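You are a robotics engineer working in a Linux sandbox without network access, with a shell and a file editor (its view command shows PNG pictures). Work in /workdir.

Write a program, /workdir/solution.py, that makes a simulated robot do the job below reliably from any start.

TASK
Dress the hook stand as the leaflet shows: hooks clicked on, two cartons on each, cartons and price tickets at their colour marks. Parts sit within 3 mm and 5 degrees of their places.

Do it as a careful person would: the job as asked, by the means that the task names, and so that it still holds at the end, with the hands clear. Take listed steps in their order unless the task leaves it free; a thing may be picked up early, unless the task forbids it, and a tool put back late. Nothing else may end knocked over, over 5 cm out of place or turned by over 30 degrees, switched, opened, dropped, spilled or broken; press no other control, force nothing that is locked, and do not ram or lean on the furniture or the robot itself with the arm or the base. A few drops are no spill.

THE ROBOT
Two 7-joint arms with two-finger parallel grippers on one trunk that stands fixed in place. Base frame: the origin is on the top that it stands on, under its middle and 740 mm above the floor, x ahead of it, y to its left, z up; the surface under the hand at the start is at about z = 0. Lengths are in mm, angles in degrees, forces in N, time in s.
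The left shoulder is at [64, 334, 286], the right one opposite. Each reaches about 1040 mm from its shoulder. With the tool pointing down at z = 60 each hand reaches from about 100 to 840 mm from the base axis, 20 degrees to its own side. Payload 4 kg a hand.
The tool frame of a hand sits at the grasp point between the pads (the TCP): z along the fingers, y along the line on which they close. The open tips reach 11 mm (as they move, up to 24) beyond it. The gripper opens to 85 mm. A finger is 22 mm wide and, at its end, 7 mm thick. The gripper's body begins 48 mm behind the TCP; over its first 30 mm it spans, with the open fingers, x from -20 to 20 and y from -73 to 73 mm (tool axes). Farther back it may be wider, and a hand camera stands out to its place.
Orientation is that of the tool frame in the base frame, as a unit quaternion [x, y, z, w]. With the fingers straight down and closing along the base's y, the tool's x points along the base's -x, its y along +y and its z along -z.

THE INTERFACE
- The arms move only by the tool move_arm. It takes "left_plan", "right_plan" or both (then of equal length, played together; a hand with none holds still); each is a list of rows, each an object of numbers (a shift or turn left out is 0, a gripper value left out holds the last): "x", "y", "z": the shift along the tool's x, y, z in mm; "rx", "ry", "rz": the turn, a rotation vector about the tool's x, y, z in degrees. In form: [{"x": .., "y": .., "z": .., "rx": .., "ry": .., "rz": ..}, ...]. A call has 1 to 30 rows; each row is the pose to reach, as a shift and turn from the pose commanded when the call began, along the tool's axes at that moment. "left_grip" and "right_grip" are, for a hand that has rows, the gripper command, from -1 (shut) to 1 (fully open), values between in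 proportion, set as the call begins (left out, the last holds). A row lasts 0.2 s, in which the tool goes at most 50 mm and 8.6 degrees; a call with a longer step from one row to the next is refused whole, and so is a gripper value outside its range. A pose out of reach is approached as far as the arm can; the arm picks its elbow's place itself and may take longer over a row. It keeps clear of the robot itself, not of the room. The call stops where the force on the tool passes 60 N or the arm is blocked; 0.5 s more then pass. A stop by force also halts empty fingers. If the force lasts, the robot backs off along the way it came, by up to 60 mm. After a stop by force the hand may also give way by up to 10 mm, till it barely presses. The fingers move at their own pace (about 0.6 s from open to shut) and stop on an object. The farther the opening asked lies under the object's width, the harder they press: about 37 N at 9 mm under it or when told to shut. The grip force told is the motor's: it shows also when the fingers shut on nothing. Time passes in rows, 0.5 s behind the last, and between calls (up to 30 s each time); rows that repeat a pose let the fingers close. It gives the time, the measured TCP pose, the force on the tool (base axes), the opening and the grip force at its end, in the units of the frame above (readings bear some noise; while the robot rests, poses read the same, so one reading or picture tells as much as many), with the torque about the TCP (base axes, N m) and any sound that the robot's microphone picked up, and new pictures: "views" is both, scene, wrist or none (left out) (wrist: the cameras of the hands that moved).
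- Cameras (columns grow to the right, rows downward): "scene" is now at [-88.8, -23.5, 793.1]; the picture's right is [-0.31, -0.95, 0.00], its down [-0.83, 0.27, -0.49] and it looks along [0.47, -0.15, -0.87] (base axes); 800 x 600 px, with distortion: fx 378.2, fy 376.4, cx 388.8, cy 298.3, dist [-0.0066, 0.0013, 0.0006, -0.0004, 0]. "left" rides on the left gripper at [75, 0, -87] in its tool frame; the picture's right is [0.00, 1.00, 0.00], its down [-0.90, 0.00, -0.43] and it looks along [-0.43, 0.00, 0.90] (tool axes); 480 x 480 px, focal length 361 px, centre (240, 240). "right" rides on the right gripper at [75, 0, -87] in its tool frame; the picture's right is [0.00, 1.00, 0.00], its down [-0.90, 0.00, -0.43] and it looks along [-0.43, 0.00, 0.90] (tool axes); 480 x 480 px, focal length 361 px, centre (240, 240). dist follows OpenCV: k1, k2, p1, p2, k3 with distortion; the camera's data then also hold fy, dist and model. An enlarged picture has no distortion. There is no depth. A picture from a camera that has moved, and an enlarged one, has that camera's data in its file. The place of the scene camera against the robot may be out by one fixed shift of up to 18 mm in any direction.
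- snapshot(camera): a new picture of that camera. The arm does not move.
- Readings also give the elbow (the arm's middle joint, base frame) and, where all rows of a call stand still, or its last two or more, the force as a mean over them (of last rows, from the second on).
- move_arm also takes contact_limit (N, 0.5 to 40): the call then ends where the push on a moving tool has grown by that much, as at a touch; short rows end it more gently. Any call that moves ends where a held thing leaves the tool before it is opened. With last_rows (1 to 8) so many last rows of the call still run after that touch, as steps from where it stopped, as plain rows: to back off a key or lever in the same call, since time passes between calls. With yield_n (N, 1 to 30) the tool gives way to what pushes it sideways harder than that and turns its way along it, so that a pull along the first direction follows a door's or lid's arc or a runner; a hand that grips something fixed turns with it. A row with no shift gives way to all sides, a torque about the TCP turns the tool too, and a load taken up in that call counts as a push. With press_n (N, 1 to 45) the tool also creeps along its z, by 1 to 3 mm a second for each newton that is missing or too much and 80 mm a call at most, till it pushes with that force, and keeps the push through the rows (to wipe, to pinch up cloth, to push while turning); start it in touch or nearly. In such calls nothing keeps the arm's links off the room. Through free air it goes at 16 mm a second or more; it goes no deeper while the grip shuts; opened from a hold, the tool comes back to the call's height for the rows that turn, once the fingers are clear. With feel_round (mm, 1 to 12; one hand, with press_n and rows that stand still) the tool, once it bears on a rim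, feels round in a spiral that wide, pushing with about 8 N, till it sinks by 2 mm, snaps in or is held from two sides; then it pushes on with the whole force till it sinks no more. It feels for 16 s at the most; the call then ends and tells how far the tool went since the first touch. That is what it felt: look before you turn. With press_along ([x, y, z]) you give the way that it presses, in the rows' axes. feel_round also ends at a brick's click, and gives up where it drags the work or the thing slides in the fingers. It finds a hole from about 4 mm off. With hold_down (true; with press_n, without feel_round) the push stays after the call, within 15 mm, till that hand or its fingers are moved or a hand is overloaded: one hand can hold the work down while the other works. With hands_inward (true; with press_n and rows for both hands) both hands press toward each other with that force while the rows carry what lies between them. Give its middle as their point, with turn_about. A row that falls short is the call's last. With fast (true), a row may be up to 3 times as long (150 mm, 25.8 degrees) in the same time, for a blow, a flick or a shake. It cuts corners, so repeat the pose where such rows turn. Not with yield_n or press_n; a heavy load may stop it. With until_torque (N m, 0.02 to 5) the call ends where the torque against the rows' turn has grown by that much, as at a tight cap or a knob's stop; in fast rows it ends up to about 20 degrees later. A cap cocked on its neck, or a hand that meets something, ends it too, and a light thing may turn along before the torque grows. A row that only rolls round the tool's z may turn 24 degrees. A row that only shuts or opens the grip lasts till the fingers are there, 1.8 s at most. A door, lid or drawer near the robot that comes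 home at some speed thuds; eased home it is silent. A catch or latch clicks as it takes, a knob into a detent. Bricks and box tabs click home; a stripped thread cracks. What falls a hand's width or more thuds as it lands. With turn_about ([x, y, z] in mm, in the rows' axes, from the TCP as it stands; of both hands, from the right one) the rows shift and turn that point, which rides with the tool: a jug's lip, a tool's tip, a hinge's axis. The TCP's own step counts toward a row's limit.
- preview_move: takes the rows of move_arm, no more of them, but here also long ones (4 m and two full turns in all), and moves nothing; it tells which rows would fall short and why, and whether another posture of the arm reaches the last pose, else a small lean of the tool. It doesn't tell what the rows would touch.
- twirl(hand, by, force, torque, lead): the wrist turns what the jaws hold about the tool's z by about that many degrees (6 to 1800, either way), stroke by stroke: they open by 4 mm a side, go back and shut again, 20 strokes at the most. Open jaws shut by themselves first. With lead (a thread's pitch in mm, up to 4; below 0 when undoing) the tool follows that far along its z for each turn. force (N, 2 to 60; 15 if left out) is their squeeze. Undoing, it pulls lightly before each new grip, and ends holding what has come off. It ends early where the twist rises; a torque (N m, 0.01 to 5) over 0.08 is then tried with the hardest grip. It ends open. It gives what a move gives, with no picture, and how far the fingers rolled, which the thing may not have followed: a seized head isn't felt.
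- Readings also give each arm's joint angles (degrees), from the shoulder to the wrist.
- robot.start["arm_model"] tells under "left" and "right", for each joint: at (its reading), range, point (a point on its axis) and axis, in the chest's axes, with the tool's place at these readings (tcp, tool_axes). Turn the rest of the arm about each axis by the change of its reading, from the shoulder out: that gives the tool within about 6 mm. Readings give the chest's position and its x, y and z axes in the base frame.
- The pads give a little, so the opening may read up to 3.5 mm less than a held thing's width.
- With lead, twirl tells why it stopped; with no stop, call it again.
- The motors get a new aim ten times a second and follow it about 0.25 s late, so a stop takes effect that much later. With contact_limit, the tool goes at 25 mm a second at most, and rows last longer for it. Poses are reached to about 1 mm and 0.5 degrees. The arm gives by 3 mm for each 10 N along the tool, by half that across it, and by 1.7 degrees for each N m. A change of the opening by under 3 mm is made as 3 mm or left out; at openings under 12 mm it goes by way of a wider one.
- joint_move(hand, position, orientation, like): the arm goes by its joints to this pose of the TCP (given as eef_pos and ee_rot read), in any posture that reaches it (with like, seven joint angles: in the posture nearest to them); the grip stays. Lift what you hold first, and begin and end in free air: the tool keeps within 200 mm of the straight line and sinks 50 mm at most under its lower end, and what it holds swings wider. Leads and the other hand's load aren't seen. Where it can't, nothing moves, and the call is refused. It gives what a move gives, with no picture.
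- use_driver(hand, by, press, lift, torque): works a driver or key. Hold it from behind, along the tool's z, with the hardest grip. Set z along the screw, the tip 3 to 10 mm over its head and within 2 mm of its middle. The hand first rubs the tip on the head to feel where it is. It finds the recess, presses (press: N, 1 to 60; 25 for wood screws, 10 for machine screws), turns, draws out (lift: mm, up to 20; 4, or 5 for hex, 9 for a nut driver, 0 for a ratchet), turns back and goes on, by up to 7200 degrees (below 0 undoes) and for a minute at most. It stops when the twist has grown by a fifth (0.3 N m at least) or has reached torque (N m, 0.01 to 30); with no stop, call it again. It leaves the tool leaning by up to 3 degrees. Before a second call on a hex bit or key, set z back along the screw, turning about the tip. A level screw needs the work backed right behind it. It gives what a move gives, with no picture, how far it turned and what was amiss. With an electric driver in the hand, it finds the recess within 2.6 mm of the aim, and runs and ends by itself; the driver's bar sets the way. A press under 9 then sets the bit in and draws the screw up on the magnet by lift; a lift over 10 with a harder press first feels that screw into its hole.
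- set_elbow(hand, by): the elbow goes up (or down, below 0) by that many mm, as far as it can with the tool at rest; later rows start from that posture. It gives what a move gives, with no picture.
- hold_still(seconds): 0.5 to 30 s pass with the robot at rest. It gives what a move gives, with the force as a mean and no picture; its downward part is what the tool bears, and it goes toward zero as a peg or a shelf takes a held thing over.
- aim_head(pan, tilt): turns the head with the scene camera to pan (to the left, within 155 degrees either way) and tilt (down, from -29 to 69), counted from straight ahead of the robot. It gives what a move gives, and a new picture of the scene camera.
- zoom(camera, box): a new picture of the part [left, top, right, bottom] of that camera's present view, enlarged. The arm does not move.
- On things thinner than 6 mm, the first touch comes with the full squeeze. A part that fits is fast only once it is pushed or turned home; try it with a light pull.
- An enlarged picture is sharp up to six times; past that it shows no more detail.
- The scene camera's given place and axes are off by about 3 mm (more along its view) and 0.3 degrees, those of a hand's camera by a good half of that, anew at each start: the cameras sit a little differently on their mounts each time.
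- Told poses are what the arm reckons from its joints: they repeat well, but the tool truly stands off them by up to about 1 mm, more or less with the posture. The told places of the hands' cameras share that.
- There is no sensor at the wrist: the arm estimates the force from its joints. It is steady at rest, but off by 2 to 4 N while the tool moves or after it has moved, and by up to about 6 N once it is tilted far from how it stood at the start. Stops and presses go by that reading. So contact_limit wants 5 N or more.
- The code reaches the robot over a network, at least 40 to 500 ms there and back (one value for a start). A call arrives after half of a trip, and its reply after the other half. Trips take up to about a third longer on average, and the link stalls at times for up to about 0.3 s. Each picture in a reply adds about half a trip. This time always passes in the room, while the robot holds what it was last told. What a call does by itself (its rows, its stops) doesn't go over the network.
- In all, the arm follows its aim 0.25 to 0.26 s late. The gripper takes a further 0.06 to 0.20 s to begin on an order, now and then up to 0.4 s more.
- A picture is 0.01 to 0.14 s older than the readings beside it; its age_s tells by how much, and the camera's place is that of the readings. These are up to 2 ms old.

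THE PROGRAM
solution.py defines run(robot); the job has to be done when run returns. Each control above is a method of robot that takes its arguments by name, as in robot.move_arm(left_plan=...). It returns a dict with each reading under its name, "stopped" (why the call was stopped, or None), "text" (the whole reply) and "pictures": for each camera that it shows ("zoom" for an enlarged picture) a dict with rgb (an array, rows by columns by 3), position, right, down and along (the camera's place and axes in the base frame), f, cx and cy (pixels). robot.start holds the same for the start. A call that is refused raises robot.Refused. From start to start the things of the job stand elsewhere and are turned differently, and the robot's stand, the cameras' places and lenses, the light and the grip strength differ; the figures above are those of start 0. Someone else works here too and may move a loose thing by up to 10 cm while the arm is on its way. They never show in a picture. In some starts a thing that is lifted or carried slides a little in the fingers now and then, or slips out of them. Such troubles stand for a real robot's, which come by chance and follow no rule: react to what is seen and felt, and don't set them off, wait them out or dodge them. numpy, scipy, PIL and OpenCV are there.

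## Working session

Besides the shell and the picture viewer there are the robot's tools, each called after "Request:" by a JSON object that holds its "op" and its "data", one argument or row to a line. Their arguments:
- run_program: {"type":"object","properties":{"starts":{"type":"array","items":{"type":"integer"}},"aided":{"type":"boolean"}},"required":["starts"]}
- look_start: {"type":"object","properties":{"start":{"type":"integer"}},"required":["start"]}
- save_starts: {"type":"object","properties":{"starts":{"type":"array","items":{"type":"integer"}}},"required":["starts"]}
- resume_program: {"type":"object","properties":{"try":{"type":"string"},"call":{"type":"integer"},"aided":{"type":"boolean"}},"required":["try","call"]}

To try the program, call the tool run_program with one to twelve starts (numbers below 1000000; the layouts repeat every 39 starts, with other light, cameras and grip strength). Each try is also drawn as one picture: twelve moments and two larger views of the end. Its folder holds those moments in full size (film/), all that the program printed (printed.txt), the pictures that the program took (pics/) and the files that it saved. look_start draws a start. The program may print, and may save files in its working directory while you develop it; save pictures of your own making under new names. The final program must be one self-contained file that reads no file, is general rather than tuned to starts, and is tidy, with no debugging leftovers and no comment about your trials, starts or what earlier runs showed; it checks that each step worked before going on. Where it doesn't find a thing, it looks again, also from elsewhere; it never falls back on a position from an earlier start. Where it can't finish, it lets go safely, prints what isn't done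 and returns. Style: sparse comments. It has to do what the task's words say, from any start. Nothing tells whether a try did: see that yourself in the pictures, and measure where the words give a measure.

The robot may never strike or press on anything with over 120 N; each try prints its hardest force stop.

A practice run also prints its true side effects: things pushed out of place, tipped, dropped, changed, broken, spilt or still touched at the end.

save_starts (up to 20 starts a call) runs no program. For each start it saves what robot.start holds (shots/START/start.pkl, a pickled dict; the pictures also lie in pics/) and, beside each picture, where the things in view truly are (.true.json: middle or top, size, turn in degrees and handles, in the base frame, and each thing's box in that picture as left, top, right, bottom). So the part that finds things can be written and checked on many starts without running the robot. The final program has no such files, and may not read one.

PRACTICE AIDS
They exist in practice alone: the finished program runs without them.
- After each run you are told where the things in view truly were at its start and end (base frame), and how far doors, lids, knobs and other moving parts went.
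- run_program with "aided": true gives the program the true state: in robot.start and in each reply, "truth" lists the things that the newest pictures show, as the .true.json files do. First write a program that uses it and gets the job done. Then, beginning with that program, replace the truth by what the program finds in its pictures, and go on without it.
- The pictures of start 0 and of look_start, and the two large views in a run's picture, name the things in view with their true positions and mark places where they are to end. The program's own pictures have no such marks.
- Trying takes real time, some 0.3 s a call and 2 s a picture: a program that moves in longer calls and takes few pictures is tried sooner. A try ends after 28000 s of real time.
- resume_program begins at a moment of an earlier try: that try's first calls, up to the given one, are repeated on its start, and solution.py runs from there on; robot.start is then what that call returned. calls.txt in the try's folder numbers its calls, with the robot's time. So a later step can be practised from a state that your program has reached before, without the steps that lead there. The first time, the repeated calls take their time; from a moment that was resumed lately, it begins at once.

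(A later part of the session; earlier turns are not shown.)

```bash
            world.colours = [COLOURS[i] for i in shown.argmax(1)]
            note("calibrate", six(result.X), np.round(result[1:], 2), world.colours, shown.max(1).round(), count)
            if result.support > 0.6 and len(set(world.colours)) == len(COLOURS) and all(shown.max(1) > 0.6 * count):
                arm.trim = arm.trim @ inv(told) @ views[0].camera
                world.set_stand(level(result.X, 0.0))
                return views
            self.seek_stand(arm.view)
        raise Trouble("the stand and its marks can't be made out")

    def seek_stand(self, view):
        x, y, _ = carry(self.world.stand, STAND.middle)
        result = find_stand(view, itertools.product((x - 60, x + 60), (y - 60, y + 60)))
        note("seek stand", None if result.X is None else six(result.X), np.round(result[1:], 2))
        if result.support > 0.5:
            self.world.set_stand(level(result.X, 0.0))

    def sight_stand(self, reach=3.0):
        """Measure the stand in the newest picture; false if it isn't where it was."""
        world, view = self.world, self.arm.view
        blocks = Boxes(world.things() + HEAD_POLE)
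        result = fit(STAND, "stand", world.stand, [view], (reach, reach, 0.7, 0.15, 0.15, reach / 4), reach, blocks=blocks)
        shown, count = world.marks([view], result.X)
        astray = sum(row.sum() - row[COLOURS.index(colour)] for row, colour in zip(shown, world.colours))
        note("stand", six(result.X), np.round(result[1:], 2), round(astray), count.sum())
        if result.support < 0.5 and result.seen > 15 or astray > max(5, 0.3 * count.sum()):
            return False
        if result.seen > 70:
            world.set_stand(level(result.X, np.clip(result.X[2, 3], -2, 2)))
        return True

    def find_stand_again(self):
        for side in (0, 50, -50):
            S = self.world.stand
            view = self.view_of(carry(S, (60, 0, 40)), 520, (heading(S) + side, heading(S)), (15, 25, 5, 35))
            if not self.sight_stand():
                self.seek_stand(view)
            if self.sight_stand():
                return
        raise Trouble("the stand can't be found")

    def notice(self):
        self.world.check(self.arm.view, [self.load])
        self.world.search([self.arm.view], [self.load])

    def hunt(self, wanted, limit, views=(), fallen=False):
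        """Look over the table, the likeliest places first and from changing sides, while `wanted()` lists parts."""
        world, views, shoulder = self.world, list(views), self.arm.reach.shoulder
        fresh = 1.0 * (np.linalg.norm(CELLS - shoulder, axis=1) < 900)

        def worth(B):
            view = self.arm.foresee(B)
            novel = min((np.linalg.norm(view.eye - old.eye) / 250 for old in views), default=1.0)
            return want[world.in_sight(view)].sum() * (0.3 + 0.7 * min(novel, 1.0))

        for _ in range(limit):
            if not wanted():
                break
            want = world.likely(wanted()) * fresh
            target = CELLS[cv2.GaussianBlur(want.reshape(GRID.shape[:2]), (0, 0), 4).argmax()] + (0, 0, 20)
            sides = math.degrees(math.atan2(*(target - shoulder)[1::-1])) + np.array([0, 45, -45, 90, -90])
            poses = [B for distance in (430, 500) for B in self.viewpoints(target, distance, sides, (10, 30, -10, -30))]
            fresh *= 1 - 0.5 * (np.linalg.norm(CELLS - target, axis=1) < 120)
            for B in sorted(poses, key=worth, reverse=True)[:3]:
                with contextlib.suppress(Trouble):
                    views.append(self.travel(B, FULL_GAP))
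                    fresh[world.in_sight(views[-1])] *= 0.4
                    world.check(views[-1])
                    world.search(views, fallen=fallen)
                    world.chart(views[-1])
                    note("hunt", target.round(), len(world.known()))
                    break

    def survey(self):
        """Find the hooks, the cartons and the rack of tickets."""
        world = self.world
        views = self.calibrate()
        for n, view in enumerate(views, 1):
            world.search(views[n:] + views[:n])
            world.chart(view)

        def wanted():
            racked = any(part.shape is TICKET for part in world.known())
            return [part for part in world.parts if part.X is None and not (racked and part.shape is TICKET)]

        self.hunt(wanted, 10, views)


# ---------------------------------------------------------------- the work

CARTON_SQUEEZE = 5.5
SWING = 1.2
SLIDES = sorted(itertools.product(range(0, 31, 6), range(-72, 73, 12)), key=lambda s: s[0] + abs(s[1]))


class Dresser(Scout):
    def __init__(self, robot):
        super().__init__(robot)
        self.jobs, self.trail = [], []

    def left(self):
        return [job for job in self.jobs if not any(part.job is job for part in self.world.parts)]

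    def dress(self):
        """Do the steps in their order; within a step, the job that has been tried least."""
        self.make_room()
        self.survey()
        self.jobs, tries = jobs_for(self.world.colours), Counter()
        while self.left():
            step = self.left()[0].step
            job = min((job for job in self.left() if job.step == step), key=lambda job: tries[job.name])
            tries[job.name] += 1
            if tries[job.name] > 6:
                raise Trouble(f"the {job.name} can't be fitted")
            note("=====", job.name)
            try:
                self.do(job)
                if not self.left():
                    self.inspect()
            except Trouble as trouble:
                note("TROUBLE", trouble)
                self.back_out(job)
            if self.load:
                self.put_aside(job)

    def do(self, job):
        for _ in range(4):
            plan = self.choose(job)
            threaded = plan.part.shape is CARTON and plan.part.on_stand is not None and plan.spot is None
            self.take(plan)
            if threaded:
                self.arm.go(self.arm.aim, look=True)
                return self.settle(job)
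            self.lift()
            if plan.spot is None:
                return self.place(job)
            self.set_down(plan.spot)

    def place(self, job):
        """Fit the part in the hand; when that goes wrong and it is still held, draw back and try again."""
        for nudge in (0.0, 1.0, -1.0):
            try:
                self.approach(job)
                return {HOOK: self.clip_on, CARTON: self.hang, TICKET: self.slot_in}[job.shape](job, nudge)
            except Trouble as trouble:
                note("trouble", trouble)
                self.back_out(job)
                if not self.load:
                    return

    def choose(self, job):
        kind = [p for p in self.world.parts if p.shape is job.shape and p.paint == job.paint and p.job is None]
        self.hunt(lambda: [] if any(p.X is not None and p.last_seen is None for p in kind) and not self.lost(kind) else
                  [p for p in kind if p.X is None] if self.lost(kind) or all(p.X is None for p in kind) else [],
                  12, fallen=True)
        kind = [part for part in kind if part.X is not None]
        kind = [part for part in kind if part.on_stand is not None and abs(part.on_stand[1, 3] - job.goal[1, 3]) < 30] or kind
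        plans = list(filter(None, (self.planner(part).direct(part, part.X, job) for part in kind)))
        if not any(plan.worth > 10 for plan in plans):
            plans += filter(None, (self.planner(part).shifting(part, job) for part in kind))
        plans = plans or self.clearing(kind, job)
        if not plans:
            raise Trouble("there is no way to take the part")
        return max(plans, key=lambda plan: plan.worth)

    @staticmethod
    def lost(parts):
        return [part for part in parts if part.X is None and part.last_seen is not None]

    def clearing(self, parts, job):
        """Plans to shift a loose neighbour that stands in the way."""
        plans = []
        for part, other in itertools.product(parts, self.world.known(parts)):
            if other.on_stand is None and np.linalg.norm(other.middle - part.middle) < 160:
                planner = self.planner(part, other)
                if planner.direct(part, part.X, job) or planner.shifting(part, job):
                    plans += filter(None, [self.planner(other).shifting(other, None)])
        return plans

    def work(self, *legs, **how):
        """Move among things; the way is kept, to back out by it."""
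        self.trail.append(self.arm.aim)
        return self.arm.go(*legs, **how)

    def retrace(self):
        while self.trail:
            self.arm.go(self.trail[-1], step=15)
            self.trail.pop()

    def back_out(self, job):
        """Back to free air. A part that has left the fingers is looked for at its place, else it counts as lost."""
        arm, below = self.arm, self.arm.tool[:3, 3] * (1, 1, 0)
        for _ in range(3):
            with contextlib.suppress(Trouble):
                arm.wait()
                self.retrace()
                break
        self.trail = []
        if self.load and not arm.holding():
            part, self.load = self.load, None
            part.forget()
            part.last_seen = below
            note("dropped", below.round())
            with contextlib.suppress(Trouble):
                if part.shape is job.shape and np.linalg.norm(below - (self.world.stand @ job.goal)[:3, 3]) < 200:
                    self.view_of(carry(self.world.stand @ job.goal, part.shape.middle), 300, [heading(self.world.stand)], (35, 45, 25))
                    self.examine(part, job)

    def take(self, plan):
        """Look at the part from above its hold, go down and grip it."""
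        arm, world, part, hold, X, descent = self.arm, self.world, plan.part, plan.hold, plan.X, plan.descent
        note("take", part.paint, six(X), "worth", round(plan.worth, 1), "lean", six(hold.tool)[3:], descent.opening, len(descent.way), None if plan.spot is None else six(plan.spot))
        for _ in range(3):
            if arm.foresee(descent.way[-1]).shows(carry(X, part.shape.hull)).mean() < 0.7:
                side = math.degrees(math.atan2(*(descent.way[-1] @ CAMERA - X)[1::-1, 3]))
                self.view_of(part.middle, 330, side + np.array([0, 40, -40, 90, -90, 180]), (25, 40, 10))
            else:
                self.travel(descent.way[-1], descent.opening)
            self.notice()
            if part.X is None:
                raise Trouble("the part has gone")
            result = world.measure(part, part.X, [arm.view], 3.0)
            shift = part.shape.differs(X, result.X)
            note("  part", six(result.X), np.round(result[1:], 2), round(shift, 1))
            if result.support < 0.5 or merit(result) < 0.6:
                part.forget()
                raise Trouble("the part is not as it seemed")
            part.X = result.X
            X = min((part.X @ twin for twin in part.shape.twins), key=lambda Y: apart(X, Y)[1])
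            descent = self.planner(part).taking(part.shape, X, hold)
            if descent.ease < 0.5:
                raise Trouble("there is no room for the hand")
            if shift < 10:
                break
        else:
            raise Trouble("the part doesn't stay in its place")
        tool, *way, top = descent.way
        if max(apart(arm.tool, top)) > 15:
            self.travel(top, descent.opening)
        elif abs(descent.opening - arm.gap) > 3 or shift > 3:
            arm.go(top, opening=descent.opening)
        self.trail = [top]
        for M in [*way[::-1], tool]:
            first = between(arm.aim, M, min(1.0, 25 / max(apart(arm.aim, M)[0], 1)))
            if arm.go(first, M, touch=8) and apart(arm.tool, M)[0] > 2:
                raise Trouble("the hand met something")
            self.trail.append(M)
        self.trail.pop()
        arm.fingers(hold.width - CARTON_SQUEEZE if part.shape is CARTON else 0.0)
        note("  gap", arm.gap, arm.read("finger_force"), np.round(apart(arm.tool, tool), 1))
        if not arm.holding() or abs(arm.gap - hold.width) > 4:
            arm.fingers(descent.opening)
            raise Trouble("the grip missed")
        self.load, self.in_hand, part.on_stand = part, inv(hold.tool), None

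    def lift(self):
        arm = self.arm
        if arm.go(between(arm.aim, self.trail[-1], min(1.0, 14 / apart(arm.aim, self.trail[-1])[0])), touch=14):
            arm.fingers(arm.gap + 10)
            self.load = None
            raise Trouble("the part is stuck")
        self.trail[0] = raised(self.trail[0], max(0.0, LAYER + 30 - lowest(self.trail[0], self.balls())))
        arm.go(*self.trail[::-1], step=30, look=True)
        self.trail = []
        self.sight_load()

    def sight_load(self):
        """Measure how the part lies in the fingers; tells how far it has slid since the last look."""
        arm, part, view = self.arm, self.load, self.arm.view
        if arm.gap < 1.2:
            raise Trouble("the part has left the fingers")
        tool, squeeze = view.camera @ inv(arm.mount), np.eye(4)
        pads, before, alike = tool @ pose(z=tip_reach(arm.gap) - 6), tool @ self.in_hand, self.world.alike(part)
        if part.shape is CARTON:
            axis = np.abs(self.in_hand[1, :3]).argmax()
            squeeze[axis, axis] = min(1.0, arm.gap / (2 * CARTON.solid.halves[0, axis]))
        fits = []
        for sink, pitch in SLIDES:
            X = raised(pads @ pose(pitch=pitch) @ inv(pads) @ before, -sink) @ squeeze
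            fits.append(fit(part.shape, part.paint, X, [view], (4, 1.5, 4, 0.7, 6, 0.7), 4.0, about=pads, alike=alike))
            if fits[-1].support > 0.85 and fits[-1].fill > 0.5:
                break
        best = max(fits, key=lambda result: merit(result) - 0.03 * (part.shape.differs(before, result.X) > 3))
        X = best.X @ inv(squeeze)
        note("  load", six(inv(before) @ X), np.round(best[1:], 2), len(fits))
        if best.support < 0.55 or best.fill < 0.2:
            raise Trouble("the part can't be made out in the hand")
        part.X, self.in_hand = X, inv(tool) @ X
        return part.shape.differs(before, X)

    def hold(self):
        return Hold(inv(self.in_hand), round(self.arm.gap), 0.0)

    def bring(self, on_stand):
        return self.world.stand @ on_stand @ inv(self.in_hand)

    def check_hold(self, job):
        if self.planner().fitting(job, self.hold()) < 1:
            raise Trouble("the part can't be fitted as it is held")

    def approach(self, job):
        """Bring the part before its place, and line it up by the camera."""
        self.check_hold(job)
        self.travel(self.planner().gate(job, inv(self.in_hand)))
        self.sight_load()
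        if not self.sight_stand(7.0):
            self.find_stand_again()
            raise Trouble("the stand has been moved")
        self.notice()
        self.check_hold(job)
        self.work(self.bring(job.near), step=25, look=True)
        self.line_up(job.near, 10.0)

    def line_up(self, on_stand, leeway):
        """Correct the part's pose, unless it has slid by more than `leeway`."""
        for _ in range(4):
            if self.sight_load() > leeway:
                raise Trouble("the part has slid")
            if not self.sight_stand():
                raise Trouble("the stand is not where it was")
            error = self.load.shape.differs(self.load.X, self.world.stand @ on_stand)
            note("  line up", six(inv(self.world.stand @ on_stand) @ self.load.X), round(error, 1))
            if error < 2.5:
                return
            if self.arm.go(self.bring(on_stand), touch=6, look=True):
                raise Trouble("the part met something")
        raise Trouble("the part won't line up")

    def let_go(self, job):
        part = self.load
        self.arm.fingers(self.arm.gap + RELEASE[part.shape] + (part.shape is CARTON))
        part.X, part.on_stand = self.world.stand @ job.goal, job.goal
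        self.load, self.trail = None, []
        return part

    def clip_on(self, job, nudge):
        arm, shift = self.arm, pose(0.6 * nudge)
        if self.work(self.bring(raised(job.near @ shift, -2)), self.bring(raised(job.goal @ shift, HOOK_LET_GO)), touch=7):
            raise Trouble("the hook caught on the rail")
        part = self.let_go(job)
        arm.go(raised(arm.aim, 45), step=15)
        self.press_home(part, job)

    def press_home(self, part, job):
        """Push the clip down with shut fingers until it clicks."""
        arm, world = self.arm, self.world
        presser = job.goal @ pose(-1, 0, 28, pitch=20, roll=180) @ pose(-11, 0, -tip_reach(0))
        arm.go(raised(world.stand @ presser, 25), opening=0, look=True)
        self.examine(part, job)
        if part.X is None or HOOK.differs(part.on_stand, job.goal) > 9:
            raise Trouble("the hook doesn't sit on the rail")
        presser, arm.heard = world.stand @ presser, ""
        for force in (24, 34):
            self.work(raised(presser, 6), raised(presser, -force / 2), touch=force)
            note("  press", six(inv(presser) @ arm.tool), arm.read("force"), arm.heard)
            self.retrace()
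            if "snap" in arm.heard:
                part.job, part.on_stand, part.X = job, job.goal, world.stand @ job.goal
                return arm.go(raised(presser, 50), opening=60)
        raise Trouble("the hook did not click")

    def hang(self, job, nudge):
        shift = pose(z=nudge)
        if self.work(self.bring(job.near @ shift @ pose(-2)), self.bring(self.threaded(job) @ shift), touch=6, look=True):
            raise Trouble("the carton caught on the hook")
        self.settle(job)

    @staticmethod
    def threaded(job):
        """Let go, a carton swings forward a little, as it bears on the sloping wire."""
        return job.goal @ pose(-SWING, 0, 3.5)

    def settle(self, job):
        arm, threaded = self.arm, self.threaded(job)
        self.line_up(threaded, 6.0)
        arm.go(self.bring(threaded), self.bring(raised(threaded, -3.7)), step=2)
        part = self.let_go(job)
        self.withdraw(45, 35)
        self.accept(part, job)

    def slot_in(self, job, nudge):
        arm, shift = self.arm, pose(1.2 * nudge)
        touched = self.work(self.bring(raised(job.near @ shift, -3)), self.bring(raised(job.goal @ shift, -0.5)), touch=7)
        height = (inv(self.world.stand @ job.goal) @ arm.tool @ self.in_hand)[2, 3]
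        note("  slot", touched, round(height, 1), arm.read("force"))
        if height > 3:
            raise Trouble("the ticket caught on its slot")
        part = self.let_go(job)
        self.withdraw(30, 70)
        self.accept(part, job)

    def withdraw(self, back, up):
        clear = self.arm.aim @ pose(z=-back)
        self.trail = [raised(clear, up), clear]
        self.arm.go(clear, raised(clear, up), step=15, look=True)
        self.trail = []

    def set_down(self, spot):
        arm, part = self.arm, self.load
        self.travel(hover(spot @ inv(self.in_hand), self.balls(), 30))
        self.sight_load()
        self.notice()
        tool = spot @ inv(self.in_hand)
        if self.planner().taking(part.shape, raised(spot, 8), self.hold(), extras=(14,)).ease < 1:
            raise Trouble("there is no room to set the part down")
        self.work(raised(tool, arm.aim[2, 3] - tool[2, 3] - 15), raised(tool, 15), step=20)
        arm.go(raised(tool, -0.3), touch=6)
        self.release(spot)

    def release(self, X):
        arm, part = self.arm, self.load
        arm.fingers(min(arm.gap + 14, FULL_GAP))
        part.X, part.spread, self.load = X, RESTING if X[2, 2] > 0.99 else LEANING, None
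        arm.go(raised(arm.aim, 35), step=10)
        arm.go(self.trail[0], look=True)
        self.trail = []
        self.notice()

    def put_aside(self, job):
        """Set the held part down on a free place: properly if it can be made out, else by touch."""
        part = self.load
        spots = self.planner().free_spots(self.arm.tool[:3, 3])
        for rest, cell in [*zip(part.shape.rests, itertools.repeat(None)), *zip(itertools.repeat(None), spots[:4])]:
            try:
                if rest is not None:
                    spot = self.planner().parking(part, self.hold(), rest, spots, None)
                    if spot is not None:
                        self.set_down(spot)
                else:
                    self.travel(moved(self.arm.tool, cell + (0, 0, 220) - self.arm.tool[:3, 3]))
                    self.work(raised(self.arm.aim, -lowest(self.arm.aim, hand_balls(self.arm.gap))), touch=6)
                    self.release(self.arm.tool @ self.in_hand)
                    part.forget()
            except Trouble as trouble:
                note("aside", trouble)
                self.back_out(job)
            if not self.load:
                return
        raise Trouble("there is nowhere to set the part down")

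    def examine(self, part, job, views=None):
        """Measure a part at or near its place on the stand; if it isn't there, it counts as lost."""
        world, y = self.world, job.goal[1, 3]
        part.X = world.stand @ job.goal
        if views is None:
            self.sight_stand()
        starts = {HOOK: [job.goal @ pose(0, 0, z, pitch=pitch) for z in (8, 14, 20) for pitch in (0, 15)],
                  CARTON: [hanging(x, y) for x in range(14, int(HOOK_TIP), 6)],
                  TICKET: [job.goal @ pose(0, 0, z, roll=roll) for z in (4, 9) for roll in (0, 8, -8)]}[part.shape]
        taken = [other.on_stand for other in world.known([part]) if other.on_stand is not None and other.shape is part.shape]
        fits = []
        for start in [job.goal, *starts]:
            fits.append(world.measure(part, world.stand @ start, views or [self.arm.view], 3.5, (3, 3, 1.5, 3, 2, 3)))
            if any(part.shape.differs(world.stand @ other, fits[-1].X) < 12 for other in taken):
                fits.pop()
            elif fits[-1].support > 0.85 and fits[-1].fill > 0.5:
                break
        best = max(fits, key=merit, default=Fit(None, 0.0, 0, 0.0))
        note("  examine", job.name, None if best.X is None else six(inv(world.stand @ job.goal) @ best.X), np.round(best[1:], 2), len(fits))
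        if best.support < 0.5 or best.fill < 0.2:
            part.forget()
        else:
            part.X, part.on_stand, part.spread = best.X, inv(world.stand) @ best.X, (3, 3, 1.5, 3, 2, 3)

    def accept(self, part, job, views=None):
        self.examine(part, job, views)
        part.job = None
        if part.X is not None:
            distance, angle = apart(part.on_stand, job.goal, part.shape.middle)
            note("  off", np.round(carry(part.on_stand, part.shape.middle) - carry(job.goal, part.shape.middle), 1), round(angle, 1))
            if distance < 2.3 and angle < 4:
                part.job = job

    def inspect(self):
        """Measure all the parts from several sides; those that don't sit right are to be done again."""
        world, views = self.world, []
        for y, side, slant in ((-100, -25, 50), (0, 0, 20), (100, 25, 50)):
            S = world.stand
            views.append(self.view_of(carry(S, (60, y, 90)), 370, heading(S) + np.array([side, 0]), (slant, 35, 20)))
            if not self.sight_stand(5.0):
                self.find_stand_again()
                return self.inspect()
        for part in world.parts:
            self.accept(part, part.job, views)


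def run(robot):
    dresser = Dresser(robot)
    try:
        dresser.dress()
    except Trouble as trouble:
        print(trouble)
    print("left:", [job.name for job in dresser.left()])
E
sed -i 's/^import copy$/import contextlib\nimport copy/' src/a_geom.py
python3 - <<'E'
p='/workdir/src/f_work.py'; s=open(p).read()
a=s.index("        self.hunt(lambda: [] if any("); b=s.index("        kind = [part for part in kind if part.X is not None]\n")
s=s[:a]+'''        missing = [part for part in kind if part.X is None]
        if any(part.last_seen is not None for part in missing) or missing == kind:
            self.hunt(lambda: missing if all(part.X is None for part in missing) else [], 10, fallen=True)
'''+s[b:]
a=s.index("    @staticmethod\n    def lost("); b=s.index("    def clearing(")
s=s[:a]+s[b:]
open(p,'w').write(s)
E
dev/build.sh && echo ok
```

```text
ok
```

```bash
cd /workdir && ls && cat dev/build.sh && wc -l src/*.py && cat src/a_geom.py
```

```text
__pycache__
dev
pics
runs
shots
solution.py
src
start0
#!/bin/bash
# build.sh [extra file]: development build with tracing
cd /workdir
python3 - "$@" <<'PY'
import glob,sys
parts=[open(f).read() for f in sorted(glob.glob('src/*.py'))+sys.argv[1:]]
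open('solution.py','w').write('\n\n'.join(parts)+open('dev/trace.py').read())
PY
python3 -m py_compile solution.py
  333 src/a_geom.py
  260 src/b_sight.py
  113 src/c_arm.py
  239 src/d_world.py
  222 src/e_plan.py
  572 src/f_work.py
 1739 total
"""Dress the hook stand in the leaflet's order: hooks, back cartons, front cartons, tickets.

Lengths are in mm and angles in degrees; poses are 4 x 4 matrices in the base frame.
"""
import contextlib
import copy
import functools
import itertools
import math
from collections import Counter, namedtuple

import cv2
import numpy as np
from scipy.spatial.transform import Rotation


class Trouble(Exception):
    """A step did not work out; the caller looks again and plans anew."""


# ---------------------------------------------------------------- geometry

def pose(x=0.0, y=0.0, z=0.0, yaw=0.0, pitch=0.0, roll=0.0):
    a, b, c = math.radians(yaw), math.radians(pitch), math.radians(roll)
    ca, sa, cb, sb, cc, sc = math.cos(a), math.sin(a), math.cos(b), math.sin(b), math.cos(c), math.sin(c)
    return np.array([[ca * cb, ca * sb * sc - sa * cc, ca * sb * cc + sa * sc, x],
                     [sa * cb, sa * sb * sc + ca * cc, sa * sb * cc - ca * sc, y],
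                     [-sb, cb * sc, cb * cc, z],
                     [0.0, 0.0, 0.0, 1.0]])


def frame(position, axes=np.eye(3)):
    M = np.eye(4)
    M[:3, :3], M[:3, 3] = axes, position
    return M


inv = np.linalg.inv


def carry(M, points):
    """Points taken through one pose or through a stack of poses."""
    points = np.asarray(points, float)
    shift = M[..., :3, 3] if points.ndim == 1 else M[..., None, :3, 3]
    return points @ np.swapaxes(M[..., :3, :3], -1, -2) + shift


def unit(v):
    return v / (np.linalg.norm(v, axis=-1, keepdims=True) + 1e-9)


def moved(M, shift):
    return frame(M[:3, 3] + shift, M[:3, :3])


def raised(M, dz):
    return moved(M, (0.0, 0.0, dz))


def heading(M):
    return math.degrees(math.atan2(M[1, 0], M[0, 0]))


def apart(A, B, at=(0.0, 0.0, 0.0)):
    """Distance (of the point `at`) and angle between two poses."""
    cosine = (np.trace(A[:3, :3].T @ B[:3, :3]) - 1) / 2
    return np.linalg.norm(carry(A, at) - carry(B, at)), math.degrees(math.acos(np.clip(cosine, -1, 1)))


def between(A, B, s):
    turn = Rotation.from_matrix(A[:3, :3].T @ B[:3, :3]).as_rotvec()
    return frame(A[:3, 3] + s * (B[:3, 3] - A[:3, 3]), A[:3, :3] @ Rotation.from_rotvec(s * turn).as_matrix())


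def line(A, B, step, turn=8.0):
    """Poses from A (left out) to B."""
    distance, angle = apart(A, B)
    n = max(1, math.ceil(distance / step), math.ceil(angle / turn))
    return [between(A, B, i / n) for i in range(1, n + 1)]


def box(xs, ys, zs, place=np.eye(4)):
    span = np.array([xs, ys, zs], float)
    return place @ frame(span.mean(1)), np.abs(span[:, 1] - span[:, 0]) / 2


class Boxes:
    def __init__(self, boxes):
        boxes = list(boxes)
        self.frames = np.array([b[0] for b in boxes]).reshape(-1, 4, 4)
        self.halves = np.array([b[1] for b in boxes]).reshape(-1, 3)

    def __iter__(self):
        return zip(self.frames, self.halves)

    def at(self, X):
        return list(zip(X @ self.frames, self.halves))

    def local(self, points, pick=slice(None)):
        F = self.frames[pick]
        return (points[None] - F[:, None, :3, 3]) @ F[:, :3, :3]

    def clearance(self, centres, radii):
        """Smallest gap between any of these balls and any box."""
        radii = np.broadcast_to(radii, centres.shape[:-1]).ravel()
        centres = centres.reshape(-1, 3)
        extent = (np.abs(self.frames[:, :3, :3]) @ self.halves[..., None])[..., 0]
        middle, gap = self.frames[:, :3, 3], 60.0
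        low, high = (centres - radii[:, None]).min(0) - gap, (centres + radii[:, None]).max(0) + gap
        near = np.all((middle + extent > low) & (middle - extent < high), axis=1)
        if not near.any():
            return gap
        out = np.abs(self.local(centres, near)) - self.halves[near, None]
        distance = np.linalg.norm(np.maximum(out, 0), axis=2) + np.minimum(out.max(2), 0)
        return min(gap, float((distance - radii).min()))

    def crossed(self, eye, points, until=1.0, grow=0.0):
        """Which sight lines from the eye to the points (times `until`) run through a box."""
        if not len(self.frames) or not len(points):
            return np.zeros(len(points), bool)
        start = self.local(eye[None])
        way = self.local(points) - start
        way[np.abs(way) < 1e-9] = 1e-9
        half = self.halves[:, None] + grow
        a, b = (-half - start) / way, (half - start) / way
        enter, leave = np.minimum(a, b).max(2), np.maximum(a, b).min(2)
        return ((enter < leave) & (enter < until) & (leave > 0)).any(0)


# ---------------------------------------------------------------- the things

class Shape:
    """Boxes that bound a thing, and points along the edges by which a camera knows it."""

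    def __init__(self, solid, drawn, middle, bevels=(), wire=None, step=3.0, rests=(), two_faced=False):
        self.solid, self.drawn, self.wire = Boxes(solid), Boxes(drawn), wire
        self.middle = np.array(middle, float)
        self.twins = [pose(), pose(yaw=180)] if two_faced else [pose()]
        rows, inner = [], []
        for (F, half), bevel in itertools.zip_longest(self.drawn, bevels, fillvalue=0.0):
            ticks = [np.linspace(-0.75, 0.75, 2 + int(h / step / 2)) * h if h > 4 else [0] for h in half]
            inner += list(carry(F, list(itertools.product(*ticks))))
            for a in np.flatnonzero(half > 2.4):
                b, c = (a + 1) % 3, (a + 2) % 3
                n = max(1, round(2 * (half[a] - 1) / step))
                for sb, sc, t in itertools.product((-1, 1), (-1, 1), (np.arange(n) + 0.5) / n * 2 - 1):
                    p = np.zeros(3)
                    p[[a, b, c]] = t * (half[a] - 1), sb * half[b], sc * half[c]
                    rows.append([*carry(F, p), *F[:3, a], *(sb * F[:3, b]), *(sc * F[:3, c]), bevel, 0])
        if wire is not None:
            for (p, q), side in itertools.product(zip(wire, wire[1:]), (-1, 1)):
                rows.append([*((p + q) / 2), *unit(q - p), *np.zeros(6), WIRE, side])
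        rows = np.array(rows)
        self.points, self.along, self.face_a, self.face_b = np.split(rows[:, :12], 4, axis=1)
        self.radius, self.side = rows[:, 12], rows[:, 13]
        self.hull, self.inner = self.points[::max(1, len(rows) // 70)], np.array(inner)
        self.rests = [self.laid(turn) for turn in rests]

    def laid(self, turn):
        """The thing so turned and lying on z = 0, its middle over the origin."""
        lowest = (carry(turn, self.points)[:, 2] - WIRE * np.abs(self.side)).min()
        x, y, _ = carry(turn, self.middle)
        return moved(turn, (-x, -y, -lowest))

    def differs(self, A, B):
        """How far the thing's edges move from one pose to the other."""
        return min(np.linalg.norm(carry(A @ twin, self.hull) - carry(B, self.hull), axis=1).max() for twin in self.twins)


# Stand: origin on the table under the middle of the rail, x to its front.
STATIONS = (-129.0, -43.0, 43.0, 129.0)
PLATE, RAIL_TOP, HOOK_SEAT = 12.0, 175.0, 151.0
SLOT_X, SLOT_TOP = 118.0, 21.7
MARKS = [box((84, 100), (y - 27, y + 27), (PLATE - 1, PLATE + 0.05)) for y in STATIONS]
CARTON_X = (27.3, 55.3)
# Hook: origin under the middle of the clip, x along the loop.
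WIRE, WIRE_SLOPE, HOOK_TIP = 2.0, 5.0, 85.0
LOOP = pose(7.15, 0, 2.0, pitch=-WIRE_SLOPE)
# Carton and ticket: origin under their middle, x through their faces.
EYE_LOW, EYE_TOP = 78.0, 89.0
COLOURS = ("red", "green", "blue", "yellow")


def make_stand():
    body = [box((-35, 135), (-190, 190), (1.2, PLATE)), box((-4, 4), (-172, 172), (HOOK_SEAT - 0.3, RAIL_TOP - 1.7))]
    body += [box((-8, 8), (172 * s, 188 * s), (PLATE, 178)) for s in (-1, 1)]
    body += [box((SLOT_X - 6, SLOT_X + 6), (y - 30.2, y + 30.2), (PLATE, SLOT_TOP)) for y in STATIONS]
    body += [box((-2.5, 2.5), (-172, 172), (RAIL_TOP - 3, RAIL_TOP - 0.3))]
    ribs = [box((-4, 4), (y + 15.8 * s, y + 21.8 * s), (RAIL_TOP - 2, RAIL_TOP + 5)) for y in STATIONS for s in (-1, 1)]
    return Shape(body + ribs, body + MARKS, (60, 0, 60), bevels=(3, 0, 2, 2), step=5.0)


def make_hook():
    clip = [box((4.15 * s, 7.15 * s), (-15, 15), (0, 24)) for s in (-1, 1)] + [box((-7.15, 7.15), (-15, 15), (24, 28))]
    side = np.linspace(1, 68, 23)
    bend = np.radians(np.linspace(-90, 90, 9)[1:-1])
    wire = [(s, -8, 0) for s in side] + [(68 + 8 * math.cos(a), 8 * math.sin(a), 0) for a in bend]
    wire += [(s, 8, 0) for s in side[::-1]]
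    loop = [box((0, 74), (6 * s, 10 * s), (-2, 2), LOOP) for s in (-1, 1)] + [box((73, 78), (-8, 8), (-2, 2), LOOP)]
    rests = [pose(pitch=WIRE_SLOPE), pose(pitch=-90), pose(pitch=4, roll=90), pose(pitch=4, roll=-90),
             pose(pitch=13, roll=180)]
    return Shape(clip + loop, clip, (30, 0, 10), bevels=(0, 0, 1), wire=carry(LOOP, wire), rests=rests)


def make_carton():
    body, tab = box((-11, 11), (-27, 27), (0, 68)), (-0.7, 0.7)
    rim = [box(tab, (-23, 23), (68, EYE_LOW)), box(tab, (-23, 23), (EYE_TOP, 97))]
    rim += [box(tab, (14 * s, 23 * s), (EYE_LOW - 1, EYE_TOP + 1)) for s in (-1, 1)]
    return Shape([body, box(tab, (-23, 23), (68, 97))], [body] + rim, (0, 0, 45),
                 rests=[pose(), pose(pitch=-90), pose(roll=90)], two_faced=True)


def make_ticket():
    card = [box((-1.5, 1.5), (-25, 25), (0, 38))]
    return Shape(card, card, (0, 0, 19), step=2.0, rests=[pose(), pose(pitch=-90)], two_faced=True)


STAND, HOOK, CARTON, TICKET = make_stand(), make_hook(), make_carton(), make_ticket()
RACK_FLOOR = 8.0
POCKET = Boxes([box((-6, 6), (-30, 30), (-RACK_FLOOR, 9))])


# ---------------------------------------------------------------- the hand

FULL_GAP = 85.0
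CAMERA = frame((75, 0, -87), np.array([[0, 1, 0], [-0.9023, 0, -0.4311], [-0.4311, 0, 0.9023]]).T)
CAMERA_SQUINT = 25.54


def tip_reach(gap):
    """How far the finger tips stand beyond the TCP at this opening."""
    return math.sqrt(57.5 ** 2 - (gap / 2 - 5.7) ** 2) - 33.0


@functools.lru_cache(maxsize=64)
def hand_balls(gap):
    """Balls (x, y, z, radius in the tool frame) that fill the gripper, its camera and the wrist."""
    g, t = gap / 2, tip_reach(gap)
    knuckle = np.array([np.interp(gap, (0, 34, 58, 85), (56, 61, 62.5, 62)),
                        np.interp(gap, (0, 34, 58, 85), (-61, -70, -77, -87))])
    heel, outer, root = np.array([g + 7.5, t - 43]), np.array([g + 25.5, t - 50]), np.array([13.0, -78.0])
    finger = [(x, g + 3.6, t - 3.5 - z, 3.6) for x in (-7.5, -2.5, 2.5, 7.5) for z in range(0, 31, 6)]
    finger += [(x, g + 8, t - z, 5.5) for x in (-3, 3) for z in (10, 18, 26, 34)]
    for a, b, n, xs in ((heel, outer, 2, (-7, 7)), (outer, knuckle, 6, (-7, 7)), (heel, root, 5, (-13, 0, 13))):
        finger += [(x, *(a + (b - a) * s), 7.0) for x in xs for s in np.linspace(0, 1, n + 1)[:n + (b is knuckle)]]
    finger += [(0, 10, -63, 15), (0, 23, -80, 20), (0, 48, -80, 9), (56, 11, -149, 17), (56, 33, -149, 17)]
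    body = [(0, 0, -z, 40) for z in (120, 150, 185, 220)] + [(0, 0, -z, 48) for z in (265, 309)]
    body += [(-42, 0, -92, 19), (-42, 0, -112, 19), (81, 0, -100, 21), (48, 0, -118, 9), (62, 0, -112, 9)]
    finger = np.array(finger)
    return np.vstack([finger, finger * (1, -1, 1, 1), body])


def pinch(tip, lean, width, turn=0.0):
    """Tool pose that puts the finger tips at `tip`, closing along y, wrist and camera leaning toward +x."""
    return pose(yaw=turn) @ pose(*tip, pitch=lean, roll=180) @ pose(z=-tip_reach(width))


def looking(target, distance, side, slant):
    """Tool pose whose camera sees the target from the heading `side`, `slant` away from straight above."""
    R = pose(yaw=side, pitch=slant - CAMERA_SQUINT, roll=180)
    return moved(R, np.array(target, float) - carry(R @ CAMERA, (0, 0, distance)))


class Reach:
    """The arm with its elbow up: joint angles, room to the joint limits and where the links lie."""

    def __init__(self, model, chest):
        points = np.array(model["point"]) + chest
        self.shoulder = np.array([points[0, 0], points[0, 1], points[1, 2]])
        self.upper = np.linalg.norm(points[3] - points[1])
        self.fore = np.linalg.norm(points[5] - points[3])
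        self.hand = np.linalg.norm(np.array(model["tcp"]) + chest - points[5])
        self.sense = np.sign(model["axis"][0][2])

    def wrist(self, tools):
        return tools[..., :3, 3] - self.hand * tools[..., :3, 2]

    def solve(self, tools):
        tools = np.reshape(tools, (-1, 4, 4))
        w = self.wrist(tools) - self.shoulder
        out, d = np.hypot(w[:, 0], w[:, 1]), np.linalg.norm(w, axis=1)
        swing = np.arctan2(w[:, 1], w[:, 0])
        bend = np.arccos(np.clip((d ** 2 - self.upper ** 2 - self.fore ** 2) / (2 * self.upper * self.fore), -1, 1))
        lift = np.arctan2(out, w[:, 2]) - np.arctan2(self.fore * np.sin(bend), self.upper + self.fore * np.cos(bend))
        forearm = Rotation.from_euler("ZY", np.stack([swing, lift + bend], 1)).as_matrix()
        Q = np.swapaxes(forearm, 1, 2) @ tools[:, :3, :3]
        twist, nod = np.arctan2(Q[:, 1, 2], Q[:, 0, 2]), np.arccos(np.clip(Q[:, 2, 2], -1, 1))
        spin = np.arctan2(-Q[:, 2, 1], Q[:, 2, 0])
        s = self.sense
        q = np.degrees(np.stack([s * swing, lift, 0 * lift, bend, -s * twist, nod, -s * spin], 1))
        room = np.min([150 - np.abs(q[:, 0]), q[:, 1] + 30, (q[:, 3] - 18) / 2, (143 - q[:, 3]) * 2.5,
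                       110 - np.abs(q[:, 4]), q[:, 5] - 14, (112 - q[:, 5]) * 1.5, (166 - np.abs(q[:, 6])) / 2,
                       (out - 120) / 4], axis=0)
        elbow = self.shoulder + self.upper * np.stack(
            [np.sin(lift) * np.cos(swing), np.sin(lift) * np.sin(swing), np.cos(lift)], 1)
        return q, room, elbow

    def room(self, tools):
        return float(self.solve(tools)[1].min())

    def links(self, tools):
        elbow = self.solve(tools)[2][:, None]
        wrist = self.wrist(np.reshape(tools, (-1, 4, 4)))[:, None]
        s = np.linspace(0, 1, 5)[None, :, None]
        return np.concatenate([wrist + (elbow - wrist) * s, elbow + (self.shoulder - elbow) * s[:, 1:3]], axis=1)

    def split(self, tool):
        """The tool's turn as tilt and spin against the direction in which the arm points."""
        w = self.wrist(tool) - self.shoulder
        R = (pose(yaw=math.degrees(math.atan2(w[1], w[0])), roll=180)[:3, :3]).T @ tool[:3, :3]
        axis = np.cross((0, 0, 1), R[:, 2])
        tilt = unit(axis) * math.atan2(np.linalg.norm(axis), R[2, 2])
        rest = Rotation.from_rotvec(tilt).as_matrix().T @ R
        return np.append(tilt, math.atan2(rest[1, 0], rest[0, 0]))

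    def arc(self, A, B, height, slope, bulge):
        """Poses from A to B: up to `height` at `slope`, the wrist bulging aside, the spin never wrapping."""
        a, b = self.wrist(A)[:2], self.wrist(B)[:2]
        from_turn, to_turn = self.split(A), self.split(B)
        length = np.linalg.norm(b - a)
        run = max(length, np.linalg.norm((B - A)[:2, 3]), 30.0)
        n = math.ceil(max(run / 25, np.degrees(np.linalg.norm(to_turn - from_turn)) / 8, 3))
        s = np.linspace(0, 1, n + 1)
        aside = unit(np.array([a[1] - b[1], b[0] - a[0]]))
        xy = a + np.outer(s, b - a) + np.outer(bulge * np.sin(np.pi * s), aside)
        turn = from_turn + np.outer(s, to_turn - from_turn)
        out = xy - self.shoulder[:2]
        R = (Rotation.from_euler("ZX", np.stack([np.arctan2(out[:, 1], out[:, 0]), 0 * s + np.pi], 1))
             * Rotation.from_rotvec(turn[:, :3]) * Rotation.from_rotvec(np.outer(turn[:, 3], (0, 0, 1)))).as_matrix()
        z = np.minimum(height, np.minimum(A[2, 3] + slope * (run * s + 5), B[2, 3] + slope * (run * (1 - s) + 5)))
        z = np.maximum(z, A[2, 3] + s * (B[2, 3] - A[2, 3]))
        way = [frame((*(p + self.hand * r[:2, 2]), h), r) for p, r, h in zip(xy, R, z)]
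        return np.array([M for P, Q in zip([A] + way, way + [B]) for M in line(P, Q, 30, 12)])
```

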